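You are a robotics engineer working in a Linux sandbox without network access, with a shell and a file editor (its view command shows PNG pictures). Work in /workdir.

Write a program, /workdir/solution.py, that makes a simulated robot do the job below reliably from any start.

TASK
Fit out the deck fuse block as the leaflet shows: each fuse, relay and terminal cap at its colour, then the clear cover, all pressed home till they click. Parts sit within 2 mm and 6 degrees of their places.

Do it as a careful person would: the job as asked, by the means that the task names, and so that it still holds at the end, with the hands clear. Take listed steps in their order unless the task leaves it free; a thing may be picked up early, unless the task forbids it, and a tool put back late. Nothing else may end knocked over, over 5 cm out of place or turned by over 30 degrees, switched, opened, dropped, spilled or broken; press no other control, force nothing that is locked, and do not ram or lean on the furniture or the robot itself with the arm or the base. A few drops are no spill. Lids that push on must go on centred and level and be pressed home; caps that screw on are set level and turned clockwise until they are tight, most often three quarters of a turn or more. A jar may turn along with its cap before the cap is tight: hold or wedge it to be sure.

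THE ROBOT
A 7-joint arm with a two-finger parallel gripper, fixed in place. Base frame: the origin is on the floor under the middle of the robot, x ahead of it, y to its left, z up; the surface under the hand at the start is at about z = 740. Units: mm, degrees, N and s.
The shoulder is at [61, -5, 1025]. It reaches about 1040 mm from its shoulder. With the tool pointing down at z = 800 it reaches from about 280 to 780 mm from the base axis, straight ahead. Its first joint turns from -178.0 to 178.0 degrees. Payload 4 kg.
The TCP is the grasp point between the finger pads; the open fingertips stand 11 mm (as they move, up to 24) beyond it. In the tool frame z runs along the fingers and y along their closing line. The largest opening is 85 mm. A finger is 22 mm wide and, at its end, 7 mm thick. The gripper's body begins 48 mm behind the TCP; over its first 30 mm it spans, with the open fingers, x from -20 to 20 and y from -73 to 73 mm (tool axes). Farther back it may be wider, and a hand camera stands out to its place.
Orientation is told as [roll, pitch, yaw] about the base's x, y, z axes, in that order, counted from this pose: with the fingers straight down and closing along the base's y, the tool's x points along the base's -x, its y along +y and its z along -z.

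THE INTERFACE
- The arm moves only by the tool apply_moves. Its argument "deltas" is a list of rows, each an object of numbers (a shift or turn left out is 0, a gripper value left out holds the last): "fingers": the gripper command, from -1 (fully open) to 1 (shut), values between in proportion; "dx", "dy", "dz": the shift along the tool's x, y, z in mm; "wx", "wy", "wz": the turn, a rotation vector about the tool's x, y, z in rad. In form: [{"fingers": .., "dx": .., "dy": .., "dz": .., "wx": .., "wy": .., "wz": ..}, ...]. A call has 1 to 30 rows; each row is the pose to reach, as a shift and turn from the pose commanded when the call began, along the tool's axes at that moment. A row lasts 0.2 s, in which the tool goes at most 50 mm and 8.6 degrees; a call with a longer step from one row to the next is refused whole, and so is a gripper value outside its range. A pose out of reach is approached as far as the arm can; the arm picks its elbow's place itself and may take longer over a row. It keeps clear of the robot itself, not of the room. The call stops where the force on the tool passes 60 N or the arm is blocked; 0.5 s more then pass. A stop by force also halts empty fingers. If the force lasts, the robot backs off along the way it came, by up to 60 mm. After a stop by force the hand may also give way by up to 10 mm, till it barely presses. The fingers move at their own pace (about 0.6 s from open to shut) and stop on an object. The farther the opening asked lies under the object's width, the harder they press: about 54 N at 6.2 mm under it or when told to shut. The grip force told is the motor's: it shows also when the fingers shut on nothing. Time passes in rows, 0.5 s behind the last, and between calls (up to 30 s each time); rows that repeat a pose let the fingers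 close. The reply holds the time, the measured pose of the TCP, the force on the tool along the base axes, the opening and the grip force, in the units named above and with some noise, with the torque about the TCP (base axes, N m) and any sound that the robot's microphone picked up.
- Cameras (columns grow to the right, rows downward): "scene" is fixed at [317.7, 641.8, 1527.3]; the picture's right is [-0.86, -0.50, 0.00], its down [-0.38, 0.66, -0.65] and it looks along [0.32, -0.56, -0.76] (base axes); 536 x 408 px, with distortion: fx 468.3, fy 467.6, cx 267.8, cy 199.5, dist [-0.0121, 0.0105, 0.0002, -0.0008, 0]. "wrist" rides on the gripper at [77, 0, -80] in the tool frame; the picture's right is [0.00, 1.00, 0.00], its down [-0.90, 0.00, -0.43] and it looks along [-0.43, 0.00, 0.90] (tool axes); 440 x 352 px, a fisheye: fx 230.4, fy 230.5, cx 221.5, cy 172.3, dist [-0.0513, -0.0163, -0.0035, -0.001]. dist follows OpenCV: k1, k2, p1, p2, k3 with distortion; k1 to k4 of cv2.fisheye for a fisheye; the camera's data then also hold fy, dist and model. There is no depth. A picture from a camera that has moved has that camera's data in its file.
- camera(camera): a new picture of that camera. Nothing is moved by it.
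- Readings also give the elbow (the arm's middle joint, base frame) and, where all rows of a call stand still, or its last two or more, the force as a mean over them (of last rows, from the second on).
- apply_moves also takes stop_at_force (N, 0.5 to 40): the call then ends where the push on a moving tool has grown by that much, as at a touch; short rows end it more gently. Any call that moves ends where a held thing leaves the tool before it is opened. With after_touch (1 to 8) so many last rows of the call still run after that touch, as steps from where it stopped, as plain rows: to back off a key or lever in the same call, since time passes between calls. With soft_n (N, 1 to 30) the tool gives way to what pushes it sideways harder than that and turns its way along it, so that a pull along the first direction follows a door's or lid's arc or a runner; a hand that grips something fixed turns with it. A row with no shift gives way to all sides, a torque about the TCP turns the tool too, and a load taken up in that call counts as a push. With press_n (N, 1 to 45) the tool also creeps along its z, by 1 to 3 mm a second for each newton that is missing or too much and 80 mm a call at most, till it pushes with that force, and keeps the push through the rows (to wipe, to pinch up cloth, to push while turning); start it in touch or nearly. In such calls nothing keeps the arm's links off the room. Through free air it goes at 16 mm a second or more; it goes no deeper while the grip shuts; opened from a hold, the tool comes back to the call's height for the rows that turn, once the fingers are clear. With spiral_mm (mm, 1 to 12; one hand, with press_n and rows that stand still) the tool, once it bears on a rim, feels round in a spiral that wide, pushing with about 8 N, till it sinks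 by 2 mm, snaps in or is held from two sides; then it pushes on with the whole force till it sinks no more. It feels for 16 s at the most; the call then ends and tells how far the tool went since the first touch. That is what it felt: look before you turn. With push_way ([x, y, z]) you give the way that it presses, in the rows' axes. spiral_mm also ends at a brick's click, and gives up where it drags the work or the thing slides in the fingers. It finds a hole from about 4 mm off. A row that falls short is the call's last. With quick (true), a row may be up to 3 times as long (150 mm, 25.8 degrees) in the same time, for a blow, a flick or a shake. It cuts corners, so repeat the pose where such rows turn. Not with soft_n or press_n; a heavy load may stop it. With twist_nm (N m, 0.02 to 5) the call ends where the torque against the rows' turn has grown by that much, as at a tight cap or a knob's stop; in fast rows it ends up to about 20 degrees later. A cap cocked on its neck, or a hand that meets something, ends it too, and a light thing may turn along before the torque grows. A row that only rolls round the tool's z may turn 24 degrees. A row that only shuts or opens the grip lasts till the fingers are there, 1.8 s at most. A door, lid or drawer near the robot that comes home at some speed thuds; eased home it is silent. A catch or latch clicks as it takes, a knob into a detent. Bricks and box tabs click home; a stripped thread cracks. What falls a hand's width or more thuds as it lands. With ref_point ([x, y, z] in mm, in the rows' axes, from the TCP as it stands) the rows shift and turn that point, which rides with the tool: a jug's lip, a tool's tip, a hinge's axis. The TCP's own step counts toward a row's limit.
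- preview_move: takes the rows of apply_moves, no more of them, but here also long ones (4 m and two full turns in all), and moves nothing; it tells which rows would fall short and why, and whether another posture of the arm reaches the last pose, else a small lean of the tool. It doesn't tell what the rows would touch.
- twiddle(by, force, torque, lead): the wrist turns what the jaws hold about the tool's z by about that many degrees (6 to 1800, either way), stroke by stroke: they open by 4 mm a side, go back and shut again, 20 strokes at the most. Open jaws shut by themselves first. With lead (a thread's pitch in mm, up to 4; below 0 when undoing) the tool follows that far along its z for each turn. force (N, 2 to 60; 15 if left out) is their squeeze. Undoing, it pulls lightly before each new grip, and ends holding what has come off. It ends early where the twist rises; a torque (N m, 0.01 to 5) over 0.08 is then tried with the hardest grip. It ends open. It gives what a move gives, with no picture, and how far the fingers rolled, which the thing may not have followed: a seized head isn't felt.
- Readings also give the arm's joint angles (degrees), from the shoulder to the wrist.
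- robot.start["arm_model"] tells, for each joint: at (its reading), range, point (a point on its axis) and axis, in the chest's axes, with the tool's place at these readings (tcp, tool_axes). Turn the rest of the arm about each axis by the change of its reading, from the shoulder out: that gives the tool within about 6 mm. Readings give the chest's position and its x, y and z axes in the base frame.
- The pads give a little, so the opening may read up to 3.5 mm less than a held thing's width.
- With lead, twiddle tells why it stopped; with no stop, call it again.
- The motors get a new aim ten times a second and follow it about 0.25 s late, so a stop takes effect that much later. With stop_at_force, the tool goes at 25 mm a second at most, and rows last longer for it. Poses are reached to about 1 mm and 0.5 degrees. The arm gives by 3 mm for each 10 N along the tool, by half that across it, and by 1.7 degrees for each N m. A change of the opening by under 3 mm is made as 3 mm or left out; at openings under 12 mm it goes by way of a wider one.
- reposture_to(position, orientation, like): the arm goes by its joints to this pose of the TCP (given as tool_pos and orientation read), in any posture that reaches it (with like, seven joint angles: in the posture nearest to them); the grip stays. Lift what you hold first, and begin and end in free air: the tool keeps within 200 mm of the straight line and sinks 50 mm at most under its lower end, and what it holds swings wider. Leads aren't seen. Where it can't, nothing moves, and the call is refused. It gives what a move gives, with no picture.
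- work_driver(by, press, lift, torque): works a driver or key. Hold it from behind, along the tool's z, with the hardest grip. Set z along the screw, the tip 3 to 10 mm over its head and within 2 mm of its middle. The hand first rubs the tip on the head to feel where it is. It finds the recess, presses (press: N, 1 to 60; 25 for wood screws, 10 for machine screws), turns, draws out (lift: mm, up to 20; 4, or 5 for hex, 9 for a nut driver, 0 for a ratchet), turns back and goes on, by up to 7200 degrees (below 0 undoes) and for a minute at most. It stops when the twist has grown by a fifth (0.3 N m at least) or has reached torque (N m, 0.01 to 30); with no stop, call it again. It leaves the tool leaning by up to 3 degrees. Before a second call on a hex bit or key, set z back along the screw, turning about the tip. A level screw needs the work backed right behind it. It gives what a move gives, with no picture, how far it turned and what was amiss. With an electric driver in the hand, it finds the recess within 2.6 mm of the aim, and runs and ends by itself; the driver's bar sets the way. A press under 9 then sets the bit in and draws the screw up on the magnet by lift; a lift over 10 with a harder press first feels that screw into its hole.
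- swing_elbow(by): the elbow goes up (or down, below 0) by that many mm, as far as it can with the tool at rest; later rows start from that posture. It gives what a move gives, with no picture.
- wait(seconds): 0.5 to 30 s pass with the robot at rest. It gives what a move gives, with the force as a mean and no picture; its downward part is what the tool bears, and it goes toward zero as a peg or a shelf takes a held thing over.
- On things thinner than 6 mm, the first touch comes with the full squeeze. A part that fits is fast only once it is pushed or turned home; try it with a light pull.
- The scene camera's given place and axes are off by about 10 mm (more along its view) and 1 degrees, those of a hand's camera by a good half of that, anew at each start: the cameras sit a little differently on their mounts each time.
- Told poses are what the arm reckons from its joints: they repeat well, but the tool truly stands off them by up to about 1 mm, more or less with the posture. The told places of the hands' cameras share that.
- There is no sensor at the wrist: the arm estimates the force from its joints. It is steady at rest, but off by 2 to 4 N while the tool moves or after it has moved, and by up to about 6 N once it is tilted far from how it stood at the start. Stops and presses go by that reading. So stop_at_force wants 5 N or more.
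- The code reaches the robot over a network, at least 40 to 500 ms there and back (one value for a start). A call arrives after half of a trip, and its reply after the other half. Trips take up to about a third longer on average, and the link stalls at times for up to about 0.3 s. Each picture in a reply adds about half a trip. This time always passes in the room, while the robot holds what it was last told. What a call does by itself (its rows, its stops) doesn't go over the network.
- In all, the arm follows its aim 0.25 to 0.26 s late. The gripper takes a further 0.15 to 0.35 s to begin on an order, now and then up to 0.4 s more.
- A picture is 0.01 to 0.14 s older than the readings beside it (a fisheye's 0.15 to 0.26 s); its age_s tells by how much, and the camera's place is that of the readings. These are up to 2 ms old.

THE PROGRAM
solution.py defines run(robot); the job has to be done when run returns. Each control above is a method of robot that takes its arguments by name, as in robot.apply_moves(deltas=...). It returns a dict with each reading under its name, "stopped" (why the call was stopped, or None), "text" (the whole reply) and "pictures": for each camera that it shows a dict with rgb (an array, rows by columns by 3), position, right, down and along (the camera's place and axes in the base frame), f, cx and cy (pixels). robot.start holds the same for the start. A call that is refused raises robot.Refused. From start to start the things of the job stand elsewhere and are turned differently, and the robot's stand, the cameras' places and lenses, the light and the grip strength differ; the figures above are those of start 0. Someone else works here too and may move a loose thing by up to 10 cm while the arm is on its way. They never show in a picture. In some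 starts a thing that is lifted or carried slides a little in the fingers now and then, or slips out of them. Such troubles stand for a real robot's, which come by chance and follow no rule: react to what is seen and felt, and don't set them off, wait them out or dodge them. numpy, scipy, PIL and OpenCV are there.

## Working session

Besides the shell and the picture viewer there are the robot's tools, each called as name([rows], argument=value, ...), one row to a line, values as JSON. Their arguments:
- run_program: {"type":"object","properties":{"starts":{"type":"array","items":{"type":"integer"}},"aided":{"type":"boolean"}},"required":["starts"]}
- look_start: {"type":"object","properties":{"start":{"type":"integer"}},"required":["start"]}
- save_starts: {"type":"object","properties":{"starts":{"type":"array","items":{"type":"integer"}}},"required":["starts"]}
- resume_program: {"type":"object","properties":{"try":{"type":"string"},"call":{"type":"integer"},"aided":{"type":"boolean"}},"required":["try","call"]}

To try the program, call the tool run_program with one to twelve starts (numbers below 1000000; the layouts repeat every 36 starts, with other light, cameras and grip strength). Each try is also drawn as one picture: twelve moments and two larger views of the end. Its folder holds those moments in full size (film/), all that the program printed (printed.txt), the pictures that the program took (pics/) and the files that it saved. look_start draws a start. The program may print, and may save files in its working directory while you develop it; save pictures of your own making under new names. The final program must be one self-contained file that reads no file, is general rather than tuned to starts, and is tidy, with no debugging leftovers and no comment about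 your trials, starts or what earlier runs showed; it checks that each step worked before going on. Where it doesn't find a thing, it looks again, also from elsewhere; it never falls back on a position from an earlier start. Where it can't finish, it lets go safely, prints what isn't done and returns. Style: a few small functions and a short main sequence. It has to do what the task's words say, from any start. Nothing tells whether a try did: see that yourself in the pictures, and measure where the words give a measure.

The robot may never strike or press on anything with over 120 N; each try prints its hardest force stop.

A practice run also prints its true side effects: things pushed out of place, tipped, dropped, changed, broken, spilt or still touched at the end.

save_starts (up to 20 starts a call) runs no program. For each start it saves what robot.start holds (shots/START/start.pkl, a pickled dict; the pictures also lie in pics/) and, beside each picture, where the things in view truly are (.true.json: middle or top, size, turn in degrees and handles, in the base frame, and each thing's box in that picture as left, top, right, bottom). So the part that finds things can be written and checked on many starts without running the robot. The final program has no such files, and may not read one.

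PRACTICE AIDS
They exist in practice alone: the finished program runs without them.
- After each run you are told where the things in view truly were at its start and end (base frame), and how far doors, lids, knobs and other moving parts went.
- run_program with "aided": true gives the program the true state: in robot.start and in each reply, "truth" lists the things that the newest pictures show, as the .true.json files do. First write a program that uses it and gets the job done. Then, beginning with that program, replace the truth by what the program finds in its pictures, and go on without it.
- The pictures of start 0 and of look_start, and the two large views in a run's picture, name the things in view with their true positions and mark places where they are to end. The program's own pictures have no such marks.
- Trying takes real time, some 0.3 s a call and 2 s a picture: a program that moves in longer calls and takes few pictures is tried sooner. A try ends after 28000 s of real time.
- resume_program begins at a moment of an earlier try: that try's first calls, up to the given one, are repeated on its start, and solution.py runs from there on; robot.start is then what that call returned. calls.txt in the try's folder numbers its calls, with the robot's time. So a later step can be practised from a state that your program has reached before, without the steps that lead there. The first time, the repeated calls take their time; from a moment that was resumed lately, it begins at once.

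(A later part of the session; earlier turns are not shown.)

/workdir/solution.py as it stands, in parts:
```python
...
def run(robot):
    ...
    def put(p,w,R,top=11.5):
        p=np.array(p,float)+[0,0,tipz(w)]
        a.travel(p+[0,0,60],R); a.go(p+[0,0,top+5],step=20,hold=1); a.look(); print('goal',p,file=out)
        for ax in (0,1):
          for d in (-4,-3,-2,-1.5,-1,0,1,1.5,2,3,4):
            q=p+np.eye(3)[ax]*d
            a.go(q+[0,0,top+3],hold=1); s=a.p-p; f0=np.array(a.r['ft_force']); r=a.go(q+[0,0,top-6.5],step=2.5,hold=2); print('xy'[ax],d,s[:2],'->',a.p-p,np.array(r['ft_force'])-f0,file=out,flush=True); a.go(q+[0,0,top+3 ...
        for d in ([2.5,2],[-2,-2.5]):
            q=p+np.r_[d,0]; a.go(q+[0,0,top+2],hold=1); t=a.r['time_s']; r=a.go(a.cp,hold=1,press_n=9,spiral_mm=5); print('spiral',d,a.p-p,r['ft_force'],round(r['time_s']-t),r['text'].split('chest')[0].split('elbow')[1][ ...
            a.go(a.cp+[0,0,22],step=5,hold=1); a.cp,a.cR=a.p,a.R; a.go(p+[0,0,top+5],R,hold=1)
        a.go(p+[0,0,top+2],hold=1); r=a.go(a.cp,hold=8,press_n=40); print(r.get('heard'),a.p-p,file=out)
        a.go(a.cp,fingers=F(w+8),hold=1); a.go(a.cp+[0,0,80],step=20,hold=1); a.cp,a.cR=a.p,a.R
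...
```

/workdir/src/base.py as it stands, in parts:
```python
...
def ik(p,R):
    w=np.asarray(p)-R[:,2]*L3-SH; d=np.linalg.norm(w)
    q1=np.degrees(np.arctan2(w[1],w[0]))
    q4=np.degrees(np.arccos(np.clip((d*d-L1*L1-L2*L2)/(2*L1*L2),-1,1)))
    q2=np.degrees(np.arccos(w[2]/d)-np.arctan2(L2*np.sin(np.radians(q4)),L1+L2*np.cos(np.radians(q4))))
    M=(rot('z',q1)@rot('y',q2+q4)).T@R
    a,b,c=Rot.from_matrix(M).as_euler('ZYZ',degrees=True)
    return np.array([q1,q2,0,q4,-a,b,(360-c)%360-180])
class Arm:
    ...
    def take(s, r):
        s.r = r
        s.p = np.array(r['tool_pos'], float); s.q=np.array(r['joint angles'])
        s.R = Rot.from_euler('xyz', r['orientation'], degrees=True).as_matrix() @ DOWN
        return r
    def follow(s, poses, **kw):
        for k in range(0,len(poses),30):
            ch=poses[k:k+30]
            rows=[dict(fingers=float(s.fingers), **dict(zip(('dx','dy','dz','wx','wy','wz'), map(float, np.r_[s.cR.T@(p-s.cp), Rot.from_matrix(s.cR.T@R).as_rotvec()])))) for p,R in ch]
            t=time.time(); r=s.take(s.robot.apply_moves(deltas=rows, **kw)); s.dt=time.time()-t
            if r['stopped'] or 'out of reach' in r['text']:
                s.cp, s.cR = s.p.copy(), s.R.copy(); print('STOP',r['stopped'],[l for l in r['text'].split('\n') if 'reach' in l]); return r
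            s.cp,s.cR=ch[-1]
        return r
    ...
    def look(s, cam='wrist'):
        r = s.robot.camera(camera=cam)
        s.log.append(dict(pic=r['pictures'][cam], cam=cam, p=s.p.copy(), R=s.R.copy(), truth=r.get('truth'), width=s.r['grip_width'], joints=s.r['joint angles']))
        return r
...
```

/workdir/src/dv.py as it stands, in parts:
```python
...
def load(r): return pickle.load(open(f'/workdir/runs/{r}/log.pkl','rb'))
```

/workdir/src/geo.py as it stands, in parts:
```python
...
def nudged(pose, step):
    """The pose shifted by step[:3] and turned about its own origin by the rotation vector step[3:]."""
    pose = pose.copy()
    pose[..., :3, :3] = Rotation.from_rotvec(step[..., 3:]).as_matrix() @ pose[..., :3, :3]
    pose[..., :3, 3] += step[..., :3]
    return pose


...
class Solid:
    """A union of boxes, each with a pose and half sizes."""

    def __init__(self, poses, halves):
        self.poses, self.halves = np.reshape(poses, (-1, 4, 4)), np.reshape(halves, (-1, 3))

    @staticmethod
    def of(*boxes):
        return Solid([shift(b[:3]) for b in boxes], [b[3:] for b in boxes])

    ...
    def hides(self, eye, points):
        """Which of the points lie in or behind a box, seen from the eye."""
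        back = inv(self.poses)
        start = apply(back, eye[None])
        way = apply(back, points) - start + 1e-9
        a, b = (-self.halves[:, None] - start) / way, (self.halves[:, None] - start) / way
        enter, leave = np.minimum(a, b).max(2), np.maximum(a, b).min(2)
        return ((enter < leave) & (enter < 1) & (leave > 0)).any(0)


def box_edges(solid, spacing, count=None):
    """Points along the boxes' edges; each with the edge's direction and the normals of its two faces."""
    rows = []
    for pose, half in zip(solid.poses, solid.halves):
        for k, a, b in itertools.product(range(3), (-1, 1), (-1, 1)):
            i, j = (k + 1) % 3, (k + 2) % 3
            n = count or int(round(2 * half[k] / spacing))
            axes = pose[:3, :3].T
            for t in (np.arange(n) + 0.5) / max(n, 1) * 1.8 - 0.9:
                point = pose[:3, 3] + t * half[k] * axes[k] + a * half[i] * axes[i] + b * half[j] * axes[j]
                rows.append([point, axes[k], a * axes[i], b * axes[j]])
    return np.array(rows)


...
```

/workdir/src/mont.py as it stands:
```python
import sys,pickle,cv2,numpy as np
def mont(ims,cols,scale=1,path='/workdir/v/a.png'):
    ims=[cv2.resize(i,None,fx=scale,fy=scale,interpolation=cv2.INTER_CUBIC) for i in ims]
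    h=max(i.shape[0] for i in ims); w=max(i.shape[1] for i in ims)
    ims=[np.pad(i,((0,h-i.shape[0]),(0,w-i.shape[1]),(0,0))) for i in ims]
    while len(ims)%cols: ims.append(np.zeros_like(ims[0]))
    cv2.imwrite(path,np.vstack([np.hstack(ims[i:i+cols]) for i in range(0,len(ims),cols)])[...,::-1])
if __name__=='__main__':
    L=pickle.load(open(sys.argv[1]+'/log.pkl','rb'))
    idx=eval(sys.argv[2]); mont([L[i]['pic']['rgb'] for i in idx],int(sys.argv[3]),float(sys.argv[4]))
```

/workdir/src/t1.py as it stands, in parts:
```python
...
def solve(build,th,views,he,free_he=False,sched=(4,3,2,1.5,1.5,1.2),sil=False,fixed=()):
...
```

```bash
mkdir -p /workdir/p && cd /workdir/p && cat > a_geo.py <<'E'
import itertools

import cv2
import numpy as np
from scipy import ndimage
from scipy.spatial.transform import Rotation

# ---------------------------------------------------------------- poses and boxes

X, Y, Z = np.eye(3)
SIGNS = np.array(list(itertools.product((-1, 1), repeat=3)), float)
inv = np.linalg.inv


def length(v):
    return np.linalg.norm(v, axis=-1)


def unit(v):
    return v / (length(v)[..., None] + 1e-12)


def dot(a, b):
    return np.einsum('...i,...i', a, b)


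def frame(axes, origin):
    pose = np.zeros(np.broadcast_shapes(np.shape(axes)[:-2], np.shape(origin)[:-1]) + (4, 4))
    pose[..., :3, :3], pose[..., :3, 3], pose[..., 3, 3] = axes, origin, 1
    return pose


def shift(*xyz):
    return frame(np.eye(3), np.hstack(xyz))


def turn(axis, degrees):
    return frame(Rotation.from_rotvec(np.radians(degrees)[..., None] * axis).as_matrix(), np.zeros(3))


def origin(pose):
    return pose[..., :3, 3]


def apply(pose, points):
    return points @ np.swapaxes(pose[..., :3, :3], -1, -2) + pose[..., None, :3, 3]


def nudged(pose, step):
    """The pose shifted by step[:3] and turned about its own origin by the rotation vector step[3:]."""
    return frame(Rotation.from_rotvec(step[..., 3:]).as_matrix() @ pose[..., :3, :3], origin(pose) + step[..., :3])


def step_between(a, b):
    """The step that nudges pose a to pose b."""
    spin = Rotation.from_matrix(b[..., :3, :3] @ np.swapaxes(a[..., :3, :3], -1, -2)).as_rotvec()
    return np.concatenate([origin(b) - origin(a), spin], -1)


def apart(a, b):
    """Distance (mm) and angle (degrees) between poses."""
    step = step_between(a, b)
    return length(step[..., :3]), np.degrees(length(step[..., 3:]))


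def lean(direction):
    """Degrees from straight up."""
    return np.degrees(np.arccos(np.clip(direction[..., 2], -1, 1)))


class Solid:
    """A union of boxes, each with a pose and half sizes."""

    def __init__(self, poses=(), halves=()):
        self.poses, self.halves = np.reshape(poses, (-1, 4, 4)), np.reshape(halves, (-1, 3))

    def __add__(self, other):
        return Solid(np.concatenate([self.poses, other.poses]), np.concatenate([self.halves, other.halves]))

    def __getitem__(self, which):
        return Solid(self.poses[which], self.halves[which])

    def at(self, pose):
        return Solid(pose @ self.poses, self.halves)

    def grown(self, by):
        return Solid(self.poses, np.maximum(self.halves + by, 0))

    def corners(self):
        return apply(self.poses, SIGNS * self.halves[:, None]).reshape(-1, 3)

    def distances(self, points):
        """From each box (rows) to each point (columns)."""
        return length(np.maximum(np.abs(apply(inv(self.poses), points)) - self.halves[:, None], 0))

    def near(self, point, radius):
        return self[self.distances(point[None])[:, 0] < radius]

    def hides(self, eye, points):
        """Which of the points lie in or behind a box, seen from the eye."""
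        back = inv(self.poses)
        start = apply(back, eye[None])
        way = apply(back, points.reshape(-1, 3)) - start + 1e-9
        a, b = (-self.halves[:, None] - start) / way, (self.halves[:, None] - start) / way
        enter, leave = np.minimum(a, b).max(2), np.maximum(a, b).min(2)
        return ((enter < leave) & (enter < 1) & (leave > 0)).any(0).reshape(points.shape[:-1])

    def gaps(self, poses, other, most=15.0):
        """The room between each of these boxes and the other solid, for each pose; below 0 where they overlap."""
        mine = (np.reshape(poses, (-1, 1, 4, 4)) @ self.poses).reshape(-1, 4, 4)
        halves = np.tile(self.halves, (len(mine) // len(self.halves), 1))
        j, i = np.nonzero(other.distances(origin(mine)) < length(halves) + most)
        relative = inv(other.poses)[j] @ mine[i]
        own = np.swapaxes(relative[:, :3, :3], 1, 2)
        crossed = np.cross(own[:, :, None], np.eye(3)).reshape(-1, 9, 3)
        axes = unit(np.concatenate([own, np.broadcast_to(np.eye(3), own.shape), crossed], 1))
        spans = dot(np.abs(axes @ relative[:, :3, :3]), halves[i, None]) + dot(np.abs(axes), other.halves[j, None])
        room = np.where(length(axes) > 0.5, np.abs(dot(axes, origin(relative)[:, None])) - spans, -np.inf)
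        gaps = np.full(len(mine), most)
        np.minimum.at(gaps, i, room.max(1))
        return gaps.reshape(-1, len(self.halves))


def box(x, y, z):
    """A box from its ranges; a single number is a size about 0."""
    ranges = np.array([(-v / 2, v / 2) if np.isscalar(v) else sorted(v) for v in (x, y, z)])
    return Solid(shift(ranges.mean(1)), np.diff(ranges).T / 2)


def union(solids):
    return sum(solids, Solid())


def copies(solid, places):
    return union(solid.at(shift(x, y, 0)) for x, y in places)


def box_edges(solid, count):
    """Points along the boxes' edges; each with the edge's direction and the normals of its two faces."""
    rows = []
    for pose, half in zip(solid.poses, solid.halves):
        axes = pose[:3, :3].T
        for k, a, b in itertools.product(range(3), (-1, 1), (-1, 1)):
            i, j = (k + 1) % 3, (k + 2) % 3
            for t in (np.arange(count) + 0.5) / count * 1.8 - 0.9:
                point = origin(pose) + t * half[k] * axes[k] + a * half[i] * axes[i] + b * half[j] * axes[j]
                rows.append([point, axes[k], a * axes[i], b * axes[j]])
    return np.array(rows)


def ring_edges(x, y, z, radius, face, count=24):
    rays = turn(Z, np.arange(count) * 360 / count)[:, :3, 0]
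    return np.array([[np.array([x, y, z]) + radius * ray, np.cross(Z, ray), ray, face * Z] for ray in rays])


def moved(edges, pose):
    """Edges or face points (n, k, 3: a point, then directions) at one pose or at many."""
    out = (edges.reshape(-1, 3) @ np.swapaxes(pose[..., :3, :3], -1, -2)).reshape(pose.shape[:-2] + edges.shape)
    out[..., 0, :] += pose[..., None, :3, 3]
    return out
E
cat > b_model.py <<'E'
# ---------------------------------------------------------------- the hand and the kit

DOWN = turn(Y, 180)
OPEN = 85.0


def tip(opening):
    """How far the fingertips stand beyond the TCP."""
    return np.sqrt(57.5 ** 2 - (opening / 2 - 5.7) ** 2) - 33


def fingers(opening):
    half, end = opening / 2, tip(opening)
    return union(box(wide, (side * half, side * (half + thick)), (end - top, end - bottom))
                 for wide, thick, top, bottom in ((22, 7.5, 37.5, 0), (16, 13.5, 40, 6), (28, 27, 58, 36))
                 for side in (-1, 1))


def hand(opening):
    camera = box(28, 44, 28).at(shift(84, 0, -106) @ turn(Y, -25))
    return (fingers(opening) + box(40, 150, (-90, tip(opening) - 58)) + box(78, 88, (-150, -75)) + camera
            + box((-58, 75), 36, (-125, -86)) + box((0, 84), 92, (-178, -141)) + box(96, 96, (-360, -150)))


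# The kit's frame lies in the middle of the block's white face, with y from the studs to the fuses.
MAT = -23.5
FUSE_SOCKETS = [(x, y) for x in (26, -26) for y in (100, 75, 50, 25, 0)]
RELAY_SOCKETS = [(46, -55), (0, -55), (-46, -55)]
STUDS = [(32, -106), (-32, -106)]
FUSE_HOLDERS = [(x, 191 + 36 * i) for x in (-115, -45) for i in range(5)]
RELAY_HOLDERS = [(45, 196 + 62 * i) for i in range(3)]
PLATE = box(149.2, 259.5, (-18, 0))
SOCKETS = copies(box(33.8, 11.1, (0, 13.5)), FUSE_SOCKETS) + copies(box(33.9, 29.4, (0, 13.3)), RELAY_SOCKETS)
HOLDERS = (copies(box(37.6, 15.1, (MAT, -10)), FUSE_HOLDERS) + copies(box(34.3, 30, (MAT, -10)), RELAY_HOLDERS))
KIT = (box((-195, 135), 840, (MAT - 9, MAT)) + box(168, 280, (MAT, -18)) + PLATE + SOCKETS + HOLDERS
       + copies(box(6, 6, (0, 24)), STUDS) + copies(box(9.5, 5.7, (0, 6)), itertools.product((-40.5, 40.5), (-13, 113))))
TABLE = box(1400, 2000, (MAT - 60, MAT - 9))
LEAFLET = box((0, 200), 480, (0, 300)).at(shift(160, 0, MAT - 9) @ turn(Y, 15))
BASKET = box((-205, 115), (432, 680), (MAT - 9, MAT + 56))
LABELS = box_edges(copies(box(14, 21.8, (-0.01, 0)), [(x / 26 * 58, y) for x, y in FUSE_SOCKETS]), 3)
BLOCK_EDGES = np.vstack([box_edges(PLATE, 24), box_edges(SOCKETS, 4), LABELS[LABELS[:, 2:, 2].sum(1) > 0.5]]
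                        + [ring_edges(x, y, 0, 17, 1) for x, y in STUDS])
E
cat > c_arm.py <<'E'
# ---------------------------------------------------------------- the arm

UPPER_ARM, FOREARM, WRIST = 420.8, 314.4, 309.5


class Trouble(Exception):
    """A step didn't work."""


class Arm:
    """Moves the tool to poses in the base frame and keeps the newest readings."""

    def __init__(self, robot):
        self.robot, self.opening = robot, OPEN
        self.read(robot.start)
        self.aim = self.pose
        points = np.array(robot.start['arm_model']['point'])
        self.shoulder = np.r_[points[0, :2], points[1, 2]] + robot.start['chest position']

    def read(self, reply):
        axes = Rotation.from_euler('xyz', reply['orientation'], degrees=True).as_matrix()
        self.pose = frame(axes, reply['tool_pos']) @ DOWN
        self.force, self.width = np.array(reply['ft_force']), reply['grip_width']
        self.reply = reply

    def joints(self, poses):
        """Joint angles (degrees; without the third, which stays 0) with the elbow up."""
        wrist = origin(poses) - WRIST * poses[..., :3, 2] - self.shoulder
        far = length(wrist)
        swing = np.arctan2(wrist[..., 1], wrist[..., 0])
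        elbow = np.arccos(np.clip((far ** 2 - UPPER_ARM ** 2 - FOREARM ** 2) / (2 * UPPER_ARM * FOREARM), -1, 1))
        lift = np.arccos(wrist[..., 2] / far) - np.arctan2(FOREARM * np.sin(elbow), UPPER_ARM + FOREARM * np.cos(elbow))
        rest = turn(Y, -np.degrees(lift + elbow)) @ turn(Z, -np.degrees(swing)) @ poses
        return np.degrees(np.stack([swing, lift, elbow, np.arctan2(rest[..., 1, 2], rest[..., 0, 2]),
                                    np.arccos(rest[..., 2, 2]), np.arctan2(-rest[..., 2, 1], rest[..., 2, 0])], -1))

    def poses(self, joints):
        swing, lift, elbow, roll, bend, spin = joints.T
        return (shift(self.shoulder) @ turn(Z, swing) @ turn(Y, lift) @ shift(0, 0, UPPER_ARM) @ turn(Y, elbow)
                @ shift(0, 0, FOREARM) @ turn(Z, roll) @ turn(Y, bend) @ turn(Z, spin + 180) @ shift(0, 0, WRIST))

    def strain(self, poses):
        """0 for an easy posture, growing toward the joints' limits, endless beyond them."""
        _, _, elbow, roll, bend, spin = np.moveaxis(self.joints(poses), -1, 0)
        shares = np.stack([(45 - elbow) / 30, (elbow - 120) / 20, (35 - bend) / 22, (bend - 97) / 15,
                           (np.abs(spin) - 125) / 38, (np.abs(roll) - 90) / 40])
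        return np.where(shares.max(0) > 1, np.inf, (np.maximum(shares, 0) ** 2).sum(0))

    def send(self, poses, **options):
        """One row for each pose. Returns why the call was cut short, or None."""
        for first in range(0, len(poses), 30):
            chunk = np.array(poses[first:first + 30])
            rows = [dict(zip(('dx', 'dy', 'dz', 'wx', 'wy', 'wz'), step.tolist()), fingers=1 - 2 * self.opening / OPEN)
                    for step in step_between(np.eye(4), inv(self.aim) @ chunk)]
            self.read(self.robot.apply_moves(deltas=rows, **options))
            stop = self.reply['stopped'] or ('out of reach' if 'out of reach' in self.reply['text'] else None)
            self.aim = self.pose if stop else chunk[-1]
            if stop:
                return stop

    def follow(self, path, pace=45.0, **options):
        """Along a dense path from the present aim, by at most pace mm a row, ending at rest."""
        path = np.concatenate([self.aim[None], path])
        distances, angles = apart(path[:-1], path[1:])
        rows = np.r_[0, np.cumsum(np.maximum(distances / pace, angles / 8) + 1e-9)]
        marks = np.interp(np.linspace(0, rows[-1], int(rows[-1]) + 2)[1:-1], rows, np.arange(len(path)))
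        between = [nudged(path[int(m)], m % 1 * step_between(path[int(m)], path[int(m) + 1])) for m in marks]
        return self.send(between + [path[-1]] * 2, **options)

    def line(self, goal, pace=45.0, **options):
        return self.follow(goal[None], pace, **options)

    def grip(self, opening):
        self.opening = float(opening)
        return self.send([self.aim] * 2)

    def swing(self, goal):
        """A dense path on which the joints turn evenly and the tool doesn't sag."""
        share = np.linspace(0, 1, 25)
        path = self.poses(self.joints(self.aim) * (1 - share[:, None]) + self.joints(goal) * share[:, None])
        path[:, 2, 3] = np.maximum(path[:, 2, 3], self.aim[2, 3] * (1 - share) + goal[2, 3] * share)
        path[0], path[-1] = self.aim, goal
        return path

    def reposture(self, goal):
        swing, lift, elbow, roll, bend, spin = self.joints(goal).tolist()
        angles = Rotation.from_matrix((goal @ DOWN)[:3, :3]).as_euler('xyz', degrees=True)
        self.read(self.robot.reposture_to(position=origin(goal).tolist(), orientation=angles.tolist(),
                                          like=[swing, lift, 0, elbow, -roll, bend, -spin]))
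        self.aim = self.pose if self.reply['stopped'] else goal
E
cat > d_view.py <<'E'
# ---------------------------------------------------------------- pictures


class Camera:
    """The hand's fisheye, with the correction to its told place."""

    def __init__(self, picture):
        self.focus = np.array([picture['f'], picture['fy']])
        self.middle = np.array([picture['cx'], picture['cy']])
        self.bending = np.r_[picture['dist'][3::-1], 1]
        self.correction = np.eye(4)
        height, width = picture['rgb'].shape[:2]
        spread = (np.stack(np.meshgrid(np.arange(width), np.arange(height)), -1) - self.middle) / self.focus
        table = np.linspace(0, 1.2, 200)
        angle = np.interp(length(spread), table * np.polyval(self.bending, table ** 2), table)[..., None]
        self.rays = np.concatenate([unit(spread) * np.sin(angle), np.cos(angle)], -1)
        self.field = np.pad(length(spread)[3:-3, 3:-3] < 0.92, 3)

    def project(self, points):
        aside = np.hypot(points[..., 0], points[..., 1]) + 1e-9
        angle = np.minimum(np.arctan2(aside, points[..., 2]), 1.4)
        scale = angle * np.polyval(self.bending, angle ** 2) / aside
        return points[..., :2] * scale[..., None] * self.focus + self.middle


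def sample(image, pixels, smooth=cv2.INTER_LINEAR):
    flat = pixels.reshape(-1, 2).astype(np.float32)
    padded = np.pad(flat, ((0, 1024 - len(flat) % 1024), (0, 0))).reshape(-1, 1024, 2)
    values = cv2.remap(image, padded, None, smooth).reshape((-1,) + image.shape[2:])
    return values[:len(flat)].reshape(pixels.shape[:-1] + image.shape[2:])


class View:
    """One picture; blocking is what rode with the tool and may hide things."""

    def __init__(self, camera, picture, blocking):
        axes = Rotation.from_matrix(np.transpose([picture['right'], picture['down'], picture['along']])).as_matrix()
        self.camera, self.told, self.blocking = camera, frame(axes, picture['position']), blocking
        self.rgb = picture['rgb'].astype(np.float32)
        self.field = camera.field.astype(np.float32)

    @property
    def pose(self):
        return self.told @ self.camera.correction

    @property
    def eye(self):
        return origin(self.pose)

    def project(self, points):
        return self.camera.project((points - self.eye) @ self.pose[:3, :3])

    def sees(self, points, solid):
        return (sample(self.field, self.project(points)) > 0.99) & ~(solid + self.blocking).hides(self.eye, points)

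    def normals(self, edges):
        """For edge points: the pixel, the outward normal there, and how far a shift moves it along that (px/mm)."""
        points, outward = edges[..., 0, :], edges[..., 2, :] + edges[..., 3, :]
        across = unit(np.cross(edges[..., 1, :], points - self.eye))
        across *= np.sign(dot(across, outward))[..., None]
        pixels = self.project(points)
        along = unit(self.project(points + 0.1 * edges[..., 1, :]) - pixels)
        normal = along[..., ::-1] * (-1, 1)
        gain = dot(self.project(points + 0.1 * across) - pixels, normal)[..., None] * 10
        return pixels, normal * np.sign(gain), across * np.abs(gain)

    def facing(self, edges):
        """How squarely the more and the less turned-up face of each edge looks at the camera."""
        cosines = dot(edges[..., 2:, :], unit(self.eye - edges[..., :1, :]))
        return cosines.max(-1), cosines.min(-1)

    def match(self, edges, solid, reach):
        """Finds the picture's edges within reach px of the model's: points, px/mm, offsets (px), weights."""
        more, less = self.facing(edges)
        edges = edges[(more > 0.12) & ((less < -0.02) | (less > 0.25))]
        edges = edges[self.sees(edges[:, 0] + 0.5 * (edges[:, 2] + edges[:, 3]), solid)]
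        pixels, normal, gain = self.normals(edges)
        offsets = np.arange(-reach - 0.75, reach + 0.76, 0.25)
        profile = sample(self.rgb, pixels[:, None] + normal[:, None] * offsets[:, None], cv2.INTER_CUBIC)
        slope, offsets = length(profile[:, 4:] - profile[:, :-4]), offsets[3:-3]
        before, here, after = slope[:, :-2], slope[:, 1:-1], slope[:, 2:]
        peaks = here * ((here >= before) & (here >= after))
        best = np.arange(len(edges)), np.argmax(peaks * np.exp(-0.85 * (offsets / reach) ** 2), 1)
        fine = 0.125 * (before[best] - after[best]) / (before[best] - 2 * here[best] + after[best] - 1e-6)
        return edges[:, 0], gain, offsets[best[1]] + np.clip(fine, -0.13, 0.13), np.clip((peaks[best] - 6) / 25, 0, 1)


def levers(points, gain, centre):
    """How a step about the centre (turns in hundredths of a radian) moves edges in the picture."""
    return np.concatenate([gain, np.cross(points - centre, gain) / 100], -1)


def robust_step(rows, offsets, weights, reach, damping):
    step = np.zeros(rows.shape[1])
    for _ in range(5):
        weighted = rows.T * weights / (1 + ((offsets - rows @ step) * 4 / reach) ** 2)
        step = np.linalg.solve(weighted @ rows + np.diag(damping), weighted @ offsets)
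    return step


STEP = np.array([1, 1, 1, 0.01, 0.01, 0.01])


def fit_block(pose, views, reaches, camera=None, loose=Solid()):
    """The level block's pose and the share of its edges found; also corrects the camera, if that is given."""
    for reach in reaches:
        rows, found = [], []
        for view in views:
            points, gain, offsets, weights = view.match(moved(BLOCK_EDGES, pose), KIT.at(pose) + loose, reach)
            own = -levers(points, gain, view.eye) @ np.kron(np.eye(2), view.pose[:3, :3])
            rows.append(np.c_[levers(points, gain, origin(pose)), own])
            found.append(np.c_[offsets, weights])
        offsets, weights = np.vstack(found).T
        step = robust_step(np.vstack(rows), offsets, weights, reach, [1, 1, 1, 1e9, 1e9, 1] + [0.3 if camera else 1e9] * 6)
        pose = nudged(pose, step[:6] * STEP)
        if camera:
            camera.correction = camera.correction @ nudged(np.eye(4), step[6:] * STEP)
    return pose, np.sum((weights > 0.3) & (np.abs(offsets) < 0.8)) / max(len(offsets), 40)


def spot_block(view, height):
    """The block's rough pose from its pattern of white and black, or None."""
    def grid(middle, count):
        steps = np.arange(-count, count + 1) * 4.0
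        return np.stack(np.meshgrid(middle[0] + steps, middle[1] + steps, [middle[2]]), -1)[:, :, 0]

    plane = grid(np.r_[view.eye[:2], height], 130)
    picture = sample(view.rgb.min(2) * view.field, view.project(plane))
    best = 0.55, None
    for yaw in range(-180, 180, 5):
        points = apply(turn(Z, -yaw), grid(np.zeros(3), 40).reshape(-1, 3))
        dark = (SOCKETS + copies(box(28, 28, 1), STUDS)).grown(2).distances(points).min(0) == 0
        pattern = 0.45 + 0.55 * (PLATE.distances(points)[0] == 0) - 0.9 * dark
        scores = cv2.matchTemplate(picture, pattern.reshape(81, 81).astype(np.float32), cv2.TM_CCOEFF_NORMED)
        _, score, _, (column, row) = cv2.minMaxLoc(scores)
        if score > best[0]:
            best = score, shift(plane[row + 40, column + 40]) @ turn(Z, yaw)
    return best[1]
E
cat > /workdir/src/collect.py <<'E'
import pickle,time
AIM=turn(Y,-15)
def viewpoints(arm,target,heading,slant,distance):
    sideways=np.cross(unit((target-arm.shoulder)*(1,1,0)),Z)
    return np.array([shift(target)@turn(sideways,out)@turn(Z,heading)@turn(Y,-slant)@DOWN@shift(0,0,-distance-extra)@inv(AIM)@shift(-77,0,80) for out in (0,10,20,30) for extra in (0,30,60)])
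def run(robot):
    arm=Arm(robot); cam=Camera(robot.start['pictures']['wrist']); log=[]
    def snap(tag):
        r=robot.camera(camera='wrist'); pic=r['pictures']['wrist']
        log.append(dict(pic=pic,tool=arm.pose,aim=arm.aim,width=arm.width,truth=r.get('truth'),tag=tag,joints=arm.reply['joint angles'],t=arm.reply['time_s']))
        return View(cam,pic,hand(arm.width).grown(3).at(arm.pose))
    arm.reposture(shift(590,-90,1000)@turn(Y,-28)@turn(Z,180)@DOWN)
    v=snap('find'); B=spot_block(v,773)
    if B is None: print('no block'); pickle.dump(log,open('log.pkl','wb')); return
    room=(KIT+TABLE+LEAFLET+BASKET+box((-195,135),840,(MAT,MAT+40))+box((-120,135),(-400,-140),(MAT,MAT+65))).at(B)
    def look(x,y,h,s,d,tag):
        P=viewpoints(arm,apply(B,np.array([[x,y,-15.]]))[0],h,s,d)
        ok=(arm.strain(P)<0.8)&(hand(85).gaps(P,room).min(1)>12)
        if not ok.any(): print('none',x,y,h); return
        path=arm.swing(P[np.argmax(ok)])
        for lift in (0,30,60,100):
            q=path.copy(); q[:,2,3]+=lift*np.sin(np.linspace(0,np.pi,25)); q[:,0,3]-=lift*0.4*np.sin(np.linspace(0,np.pi,25))
            if hand(85).gaps(q,room).min()>8: break
        else: print('no path',x,y,h); return
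        st=arm.follow(q)
        if st: print('stop',x,y,h,st)
        return snap((tag,x,y,h,s,d,int(np.argmax(ok)),lift))
    for a in [(0,0,180,0,260),(0,0,180,-25,190),(0,40,90,25,180),(0,-50,60,15,180)]: look(*a,'block')
    for a in [(0,-270,90,0,250),(-120,-180,180,0,230),(0,-270,180,-10,250),(0,-270,270,25,230),(-120,-180,270,25,200)]: look(*a,'cover')
    for a in [(0,-40,270,25,180),(0,60,300,15,180)]: look(*a,'block')
    Q=[(-95,210),(60,215),(60,355),(-95,365)]
    for h,s,o in ((270,30,1),(180,-15,-1),(90,30,1)):
        for x,y in Q[::o]: look(x,y,h,s,175,'parts')
    look(-30,290,180,0,290,'parts')
    pickle.dump(log,open('log.pkl','wb'))
E
cat > /workdir/src/mk.sh <<'E'
#!/bin/bash
# usage: mk.sh extra.py ...  -> /workdir/solution.py
cd /workdir; o=solution.py; : > $o; first=1
for f in "$@"; do [ $first = 1 ] || printf '\n\n' >> $o; first=0; cat $f >> $o; done
python -c "import ast;ast.parse(open('solution.py').read())"
E
chmod +x /workdir/src/mk.sh; cd /workdir; src/mk.sh p/a_geo.py p/b_model.py p/c_arm.py p/d_view.py src/collect.py
python - <<'E'
import sys; sys.path.insert(0,'/workdir/src'); sys.path.insert(0,'/workdir')
from solution import *
import base,dv
class R: start=pickle.load(open('/workdir/shots/0/start.pkl','rb'))
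arm=Arm(R); print(arm.shoulder)
P=shift(590,-90,1000)@turn(Y,-28)@turn(Z,140)@turn(X,20)@DOWN
print(P[:3,2],arm.joints(P),base.ik(P[:3,3],P[:3,:3]),np.abs(arm.poses(arm.joints(P))-P).max())
L=dv.load('006_start0'); cam=Camera(L[0]['pic'])
V=[View(cam,l['pic'],hand(l['width']).grown(3).at(frame(l['R'],l['p']))) for l in L[:14]]
t=time.time(); B=spot_block(V[1],773); print(B,time.time()-t)
t=time.time(); B,q=fit_block(B,V[1:],(12,10,8,6,4,3,2,1.5,1.25),cam); print(B.round(3),q,step_between(np.eye(4),cam.correction),np.load('he_006_start0.npy'),time.time()-t)
P=viewpoints(arm,np.array([675,45,760.]),90,30,175); print(P[0].round(2),arm.strain(P),hand(85).gaps(P,KIT.at(B),60).min(1))
print(hand(85)[7].corners().round())
E
```

```text
[  60.     0.  1024.7]
[ 0.25 -0.26 -0.93] [ -1.13  23.    90.09 -18.71  53.28  52.08] [ -1.13  23.     0.    90.09  18.71  53.28 -52.08] 1.1368683772161603e-13
[[  1.    0.    0.  672.5]
 [  0.    1.    0.   42. ]
 [  0.    0.    1.  773. ]
 [  0.    0.    0.    1. ]] 0.5216801166534424
[[  1.    -0.    -0.   675.19]
 [  0.     1.     0.    45.23]
 [  0.    -0.     1.   772.48]
 [  0.     0.     0.     1.  ]] 0.9136968656075569 [-5.89  2.93 -1.94  0.01 -0.    0.  ] [-5.95  2.78 -1.89  0.01 -0.    0.  ] 0.5814197063446045
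[[ -0.    -1.     0.   675.  ]
 [ -0.97   0.     0.26  52.58]
 [ -0.26   0.    -0.97 854.21]
 [  0.     0.     0.     1.  ]] [0.   0.   0.   0.   0.   0.   0.04 0.   0.   0.44 0.34 0.22] [54 60 60 47 60 60 41 60 60 32 52 60]
[[ -39.  -44. -150.]
 [ -39.  -44.  -75.]
 [ -39.   44. -150.]
 [ -39.   44.  -75.]
 [  39.  -44. -150.]
 [  39.  -44.  -75.]
 [  39.   44. -150.]
 [  39.   44.  -75.]]
```

```bash
cd /workdir; sed -i 's/gaps = np.full(len(mine), most)/gaps = np.full(len(mine), float(most))/' p/a_geo.py; src/mk.sh p/a_geo.py p/b_model.py p/c_arm.py p/d_view.py src/collect.py
```

```text
(no output)
```

run_program(starts=[14,6], aided=true)

```text
start 14: the program ran to its end; ended at 65 s after 46 calls; force stops 0; side effects: none; picture: runs/011_start14/film.png
truly, at the start (base frame, mm): blue maxi fuse middle [577.0, 74.0, 753.0], turned -61.0 degrees; blue maxi fuse middle [671.0, 104.0, 767.0], turned 51.0 degrees; yellow maxi fuse middle [606.0, 303.0, 753.0], turned 119.0 degrees; yellow maxi fuse middle [682.0, 278.0, 753.0], turned 2.0 degrees; orange maxi fuse middle [577.0, 176.0, 753.0], turned 140.0 degrees; orange maxi fuse middle [680.0, 160.0, 768.0], turned -90.0 degrees; green maxi fuse middle [588.0, 255.0, 753.0], turned 10.0 degrees; green maxi fuse middle [680.0, 194.0, 767.0], turned -90.0 degrees; red maxi fuse middle [610.0, 122.0, 767.0], turned -90.0 degrees; red maxi fuse middle [685.0, 141.0, 762.0], turned 90.0 degrees; black plug-in relay middle [741.0, 242.0, 763.0], turned -57.0 degrees; grey plug-in relay middle [770.0, 153.0, 769.0], turned -90.0 degrees; black plug-in relay middle [802.0, 71.0, 763.0], turned 30.0 degrees; red terminal cap middle [609.0, -282.0, 761.0], turned 99.0 degrees; black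 terminal cap middle [593.0, -434.0, 761.0], turned 103.0 degrees; clear fuse cover middle [789.0, -340.0, 780.0], turned -105.0 degrees
truly, at the end (base frame, mm): blue maxi fuse middle [577.0, 74.0, 753.0], turned -61.0 degrees; blue maxi fuse middle [671.0, 104.0, 767.0], turned 51.0 degrees; yellow maxi fuse middle [606.0, 303.0, 753.0], turned 119.0 degrees; yellow maxi fuse middle [682.0, 278.0, 753.0], turned 2.0 degrees; orange maxi fuse middle [577.0, 176.0, 753.0], turned 140.0 degrees; orange maxi fuse middle [680.0, 160.0, 768.0], turned -90.0 degrees; green maxi fuse middle [588.0, 255.0, 753.0], turned 10.0 degrees; green maxi fuse middle [680.0, 194.0, 767.0], turned -90.0 degrees; red maxi fuse middle [610.0, 122.0, 767.0], turned -90.0 degrees; red maxi fuse middle [685.0, 141.0, 762.0], turned 90.0 degrees; black plug-in relay middle [741.0, 242.0, 763.0], turned -57.0 degrees; grey plug-in relay middle [770.0, 153.0, 769.0], turned -90.0 degrees; black plug-in relay middle [802.0, 71.0, 763.0], turned 30.0 degrees; red terminal cap middle [609.0, -282.0, 761.0], turned 99.0 degrees; black terminal cap middle [593.0, -434.0, 761.0], turned 103.0 degrees; clear fuse cover middle [789.0, -340.0, 780.0], turned -105.0 degrees
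none 0 0 180
none -95 210 180

start 6: the program ran to its end; ended at 54 s after 42 calls; force stops 0; side effects: none; picture: runs/011_start6/film.png
truly, at the start (base frame, mm): blue maxi fuse middle [545.0, -85.0, 753.0], turned 8.0 degrees; blue maxi fuse middle [580.0, -64.0, 767.0], turned -90.0 degrees; yellow maxi fuse middle [503.0, 150.0, 753.0], turned 28.0 degrees; yellow maxi fuse middle [601.0, 140.0, 753.0], turned 57.0 degrees; orange maxi fuse middle [549.0, 97.0, 753.0], turned 41.0 degrees; orange maxi fuse middle [580.0, 8.0, 767.0], turned -90.0 degrees; green maxi fuse middle [510.0, 111.0, 753.0], turned 160.0 degrees; green maxi fuse middle [600.0, 99.0, 759.0], turned -108.0 degrees; red maxi fuse middle [484.0, -52.0, 762.0], turned 167.0 degrees; red maxi fuse middle [580.0, -28.0, 767.0], turned -90.0 degrees; black plug-in relay middle [659.0, 113.0, 763.0], turned 4.0 degrees; grey plug-in relay middle [670.0, 3.0, 769.0], turned -90.0 degrees; black plug-in relay middle [670.0, -59.0, 769.0], turned -90.0 degrees; red terminal cap middle [537.0, -423.0, 761.0], turned 17.0 degrees; black terminal cap middle [476.0, -509.0, 761.0], turned 19.0 degrees; clear fuse cover middle [654.0, -543.0, 780.0], turned -149.0 degrees
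truly, at the end (base frame, mm): blue maxi fuse middle [545.0, -85.0, 753.0], turned 8.0 degrees; blue maxi fuse middle [580.0, -64.0, 767.0], turned -90.0 degrees; yellow maxi fuse middle [503.0, 150.0, 753.0], turned 29.0 degrees; yellow maxi fuse middle [601.0, 140.0, 753.0], turned 57.0 degrees; orange maxi fuse middle [549.0, 97.0, 753.0], turned 41.0 degrees; orange maxi fuse middle [580.0, 8.0, 767.0], turned -90.0 degrees; green maxi fuse middle [510.0, 111.0, 753.0], turned 160.0 degrees; green maxi fuse middle [600.0, 99.0, 759.0], turned -108.0 degrees; red maxi fuse middle [484.0, -52.0, 762.0], turned 167.0 degrees; red maxi fuse middle [580.0, -28.0, 767.0], turned -90.0 degrees; black plug-in relay middle [659.0, 113.0, 763.0], turned 4.0 degrees; grey plug-in relay middle [670.0, 3.0, 769.0], turned -90.0 degrees; black plug-in relay middle [670.0, -59.0, 769.0], turned -90.0 degrees; red terminal cap middle [537.0, -423.0, 761.0], turned 17.0 degrees; black terminal cap middle [476.0, -509.0, 761.0], turned 19.0 degrees; clear fuse cover middle [628.0, -497.0, 780.0], turned -152.0 degrees
none -95 365 180
none 60 355 180
none 60 215 180
none -95 210 180
```

```bash
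cd /workdir/src; python -c "
from dv import *
L=load('011_start14')
for i,l in enumerate(L): print(i,l['tag'],np.round(l['joints']),(l['tool']-l['aim'])[:3,3])
mont([l['pic']['rgb'] for l in L[:24]],5,0.8)
"
```

```text
0 find [-14.  17.  -1. 103. -11.  34.  21.] [-0.2  0.1  0.2]
1 ('block', 0, 0, 180, 0, 260, 0, 0) [-9. 39.  3. 76. -6. 50. 15.] [ 0.47  0.4  -1.  ]
2 ('block', 0, 40, 90, 25, 180, 0, 0) [ -3.  62.  19.  40. -27.  82. -73.] [-0.1   0.45  0.28]
3 ('block', 0, -50, 60, 15, 180, 0, 0) [  -4.   67.   28.   30.  -25.   86. -102.] [0.09 0.36 0.03]
4 ('cover', 0, -270, 90, 0, 250, 3, 0) [ -6.  55.  32.  55. -13.  60. -64.] [-0.02 -0.31  0.73]
5 ('cover', -120, -180, 180, 0, 230, 0, 0) [-38.  36.  -6.  89.  -7.  43.  38.] [-0.43 -0.2   0.3 ]
6 ('cover', 0, -270, 180, -10, 250, 0, 0) [-44.  48. -10.  68. -11.  46.  45.] [-0.31 -0.5  -0.66]
7 ('cover', 0, -270, 270, 25, 230, 3, 0) [-28.  58. -12.  43.  22.  67. 106.] [-0.41  0.04  0.26]
8 ('cover', -120, -180, 270, 25, 200, 0, 0) [-29.  48. -13.  66.  21.  64. 102.] [-1.1   0.1   0.15]
9 ('block', 0, -40, 270, 25, 180, 0, 0) [-12.  62. -12.  39.  21.  78.  93.] [-0.3   0.55 -0.22]
10 ('block', 0, 60, 300, 15, 180, 0, 0) [-11.  66. -21.  34.  19.  82. 120.] [-0.21 -0.26  0.73]
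11 ('parts', -95, 210, 270, 30, 175, 0, 0) [15. 50. -4. 67. 19. 69. 64.] [-0.9  -0.02  0.69]
12 ('parts', 60, 215, 270, 30, 175, 3, 0) [14. 64. -3. 37. 19. 74. 69.] [-0.75 -0.    0.12]
13 ('parts', 60, 355, 270, 30, 175, 6, 0) [24. 61. -2. 47. 20. 61. 54.] [-0.    0.49  0.12]
14 ('parts', -95, 365, 270, 30, 175, 0, 0) [29. 60. -4. 45. 17. 83. 56.] [0.3  0.78 0.79]
15 ('parts', -95, 365, 180, -15, 175, 1, 0) [ 56.  37.  27. 108.   9.  14. -46.] [-0.36  0.6   0.67]
16 ('parts', 60, 355, 180, -15, 175, 0, 0) [ 34.  51.  14.  80.   6.  23. -34.] [ 0.18 -0.1  -0.05]
17 ('parts', 60, 215, 180, -15, 175, 1, 0) [ 16.  42.   6.  92.   8.  17. -20.] [-0.26  0.1   0.57]
18 ('parts', -95, 210, 90, 30, 175, 0, 0) [ 11.  47.  14.  74. -29.  62. -77.] [-0.2  -0.28  0.09]
19 ('parts', 60, 215, 90, 30, 175, 3, 0) [  7.  60.  13.  48. -31.  66. -79.] [-0.12 -0.06  0.22]
20 ('parts', 60, 355, 90, 30, 175, 3, 0) [ 17.  64.  14.  38. -31.  67. -92.] [-0.01  0.69 -0.01]
21 ('parts', -95, 365, 90, 30, 175, 0, 0) [ 25.  51.  14.  66. -29.  62. -93.] [-0.7   0.02  0.69]
22 ('parts', -30, 290, 180, 0, 290, 0, 0) [ 22.  36.   4.  75.   3.  55. -21.] [0.07 0.1  0.  ]
```

View /workdir/v/a.png

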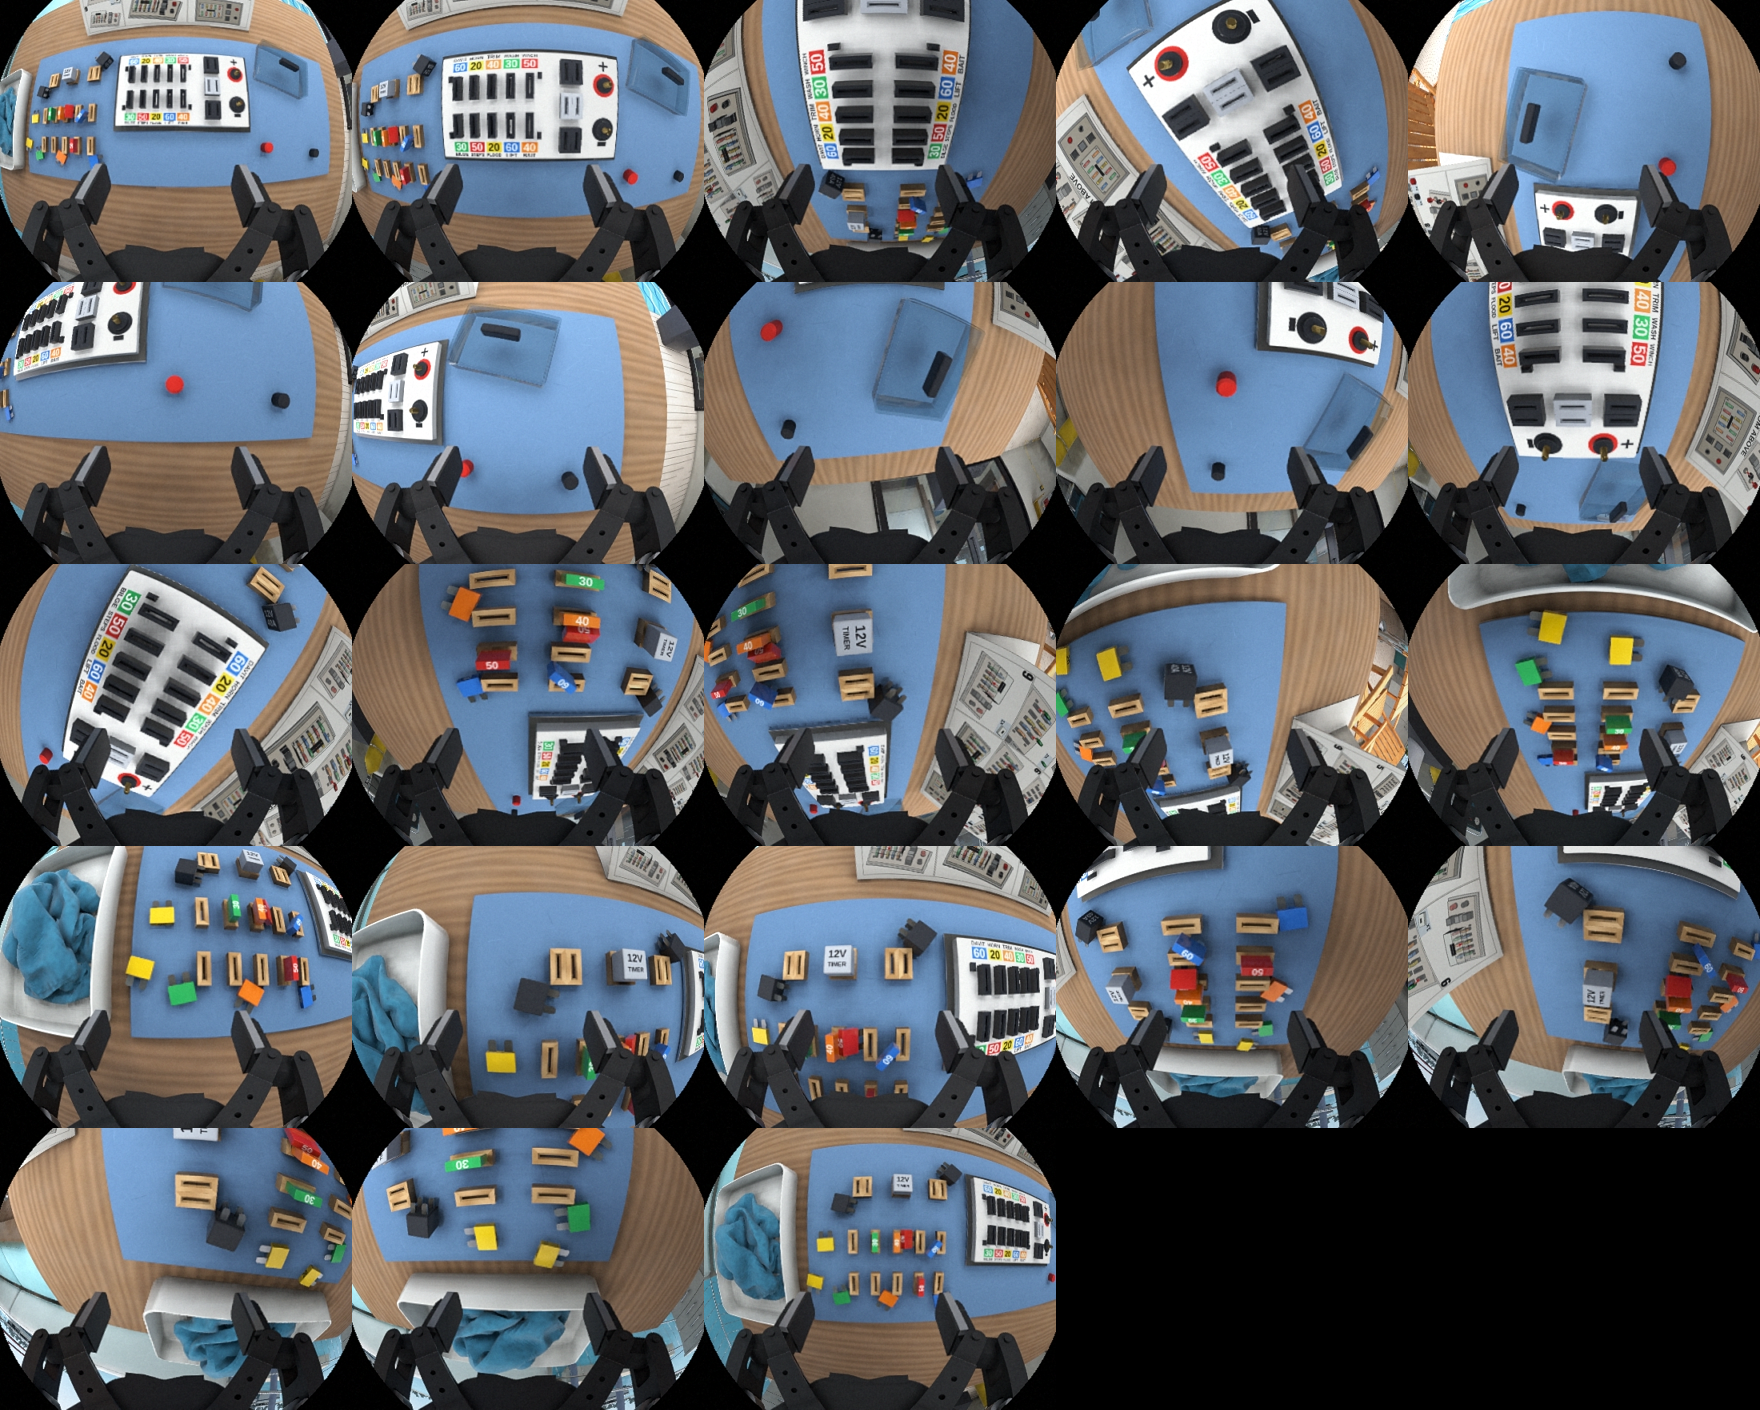

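```bash
cd /workdir; sed -i 's/for out in (0,10,20,30) for extra/for out in (0,10,-10,20,-20,30) for extra/' src/collect.py; src/mk.sh p/a_geo.py p/b_model.py p/c_arm.py p/d_view.py src/collect.py
```

```text
(no output)
```

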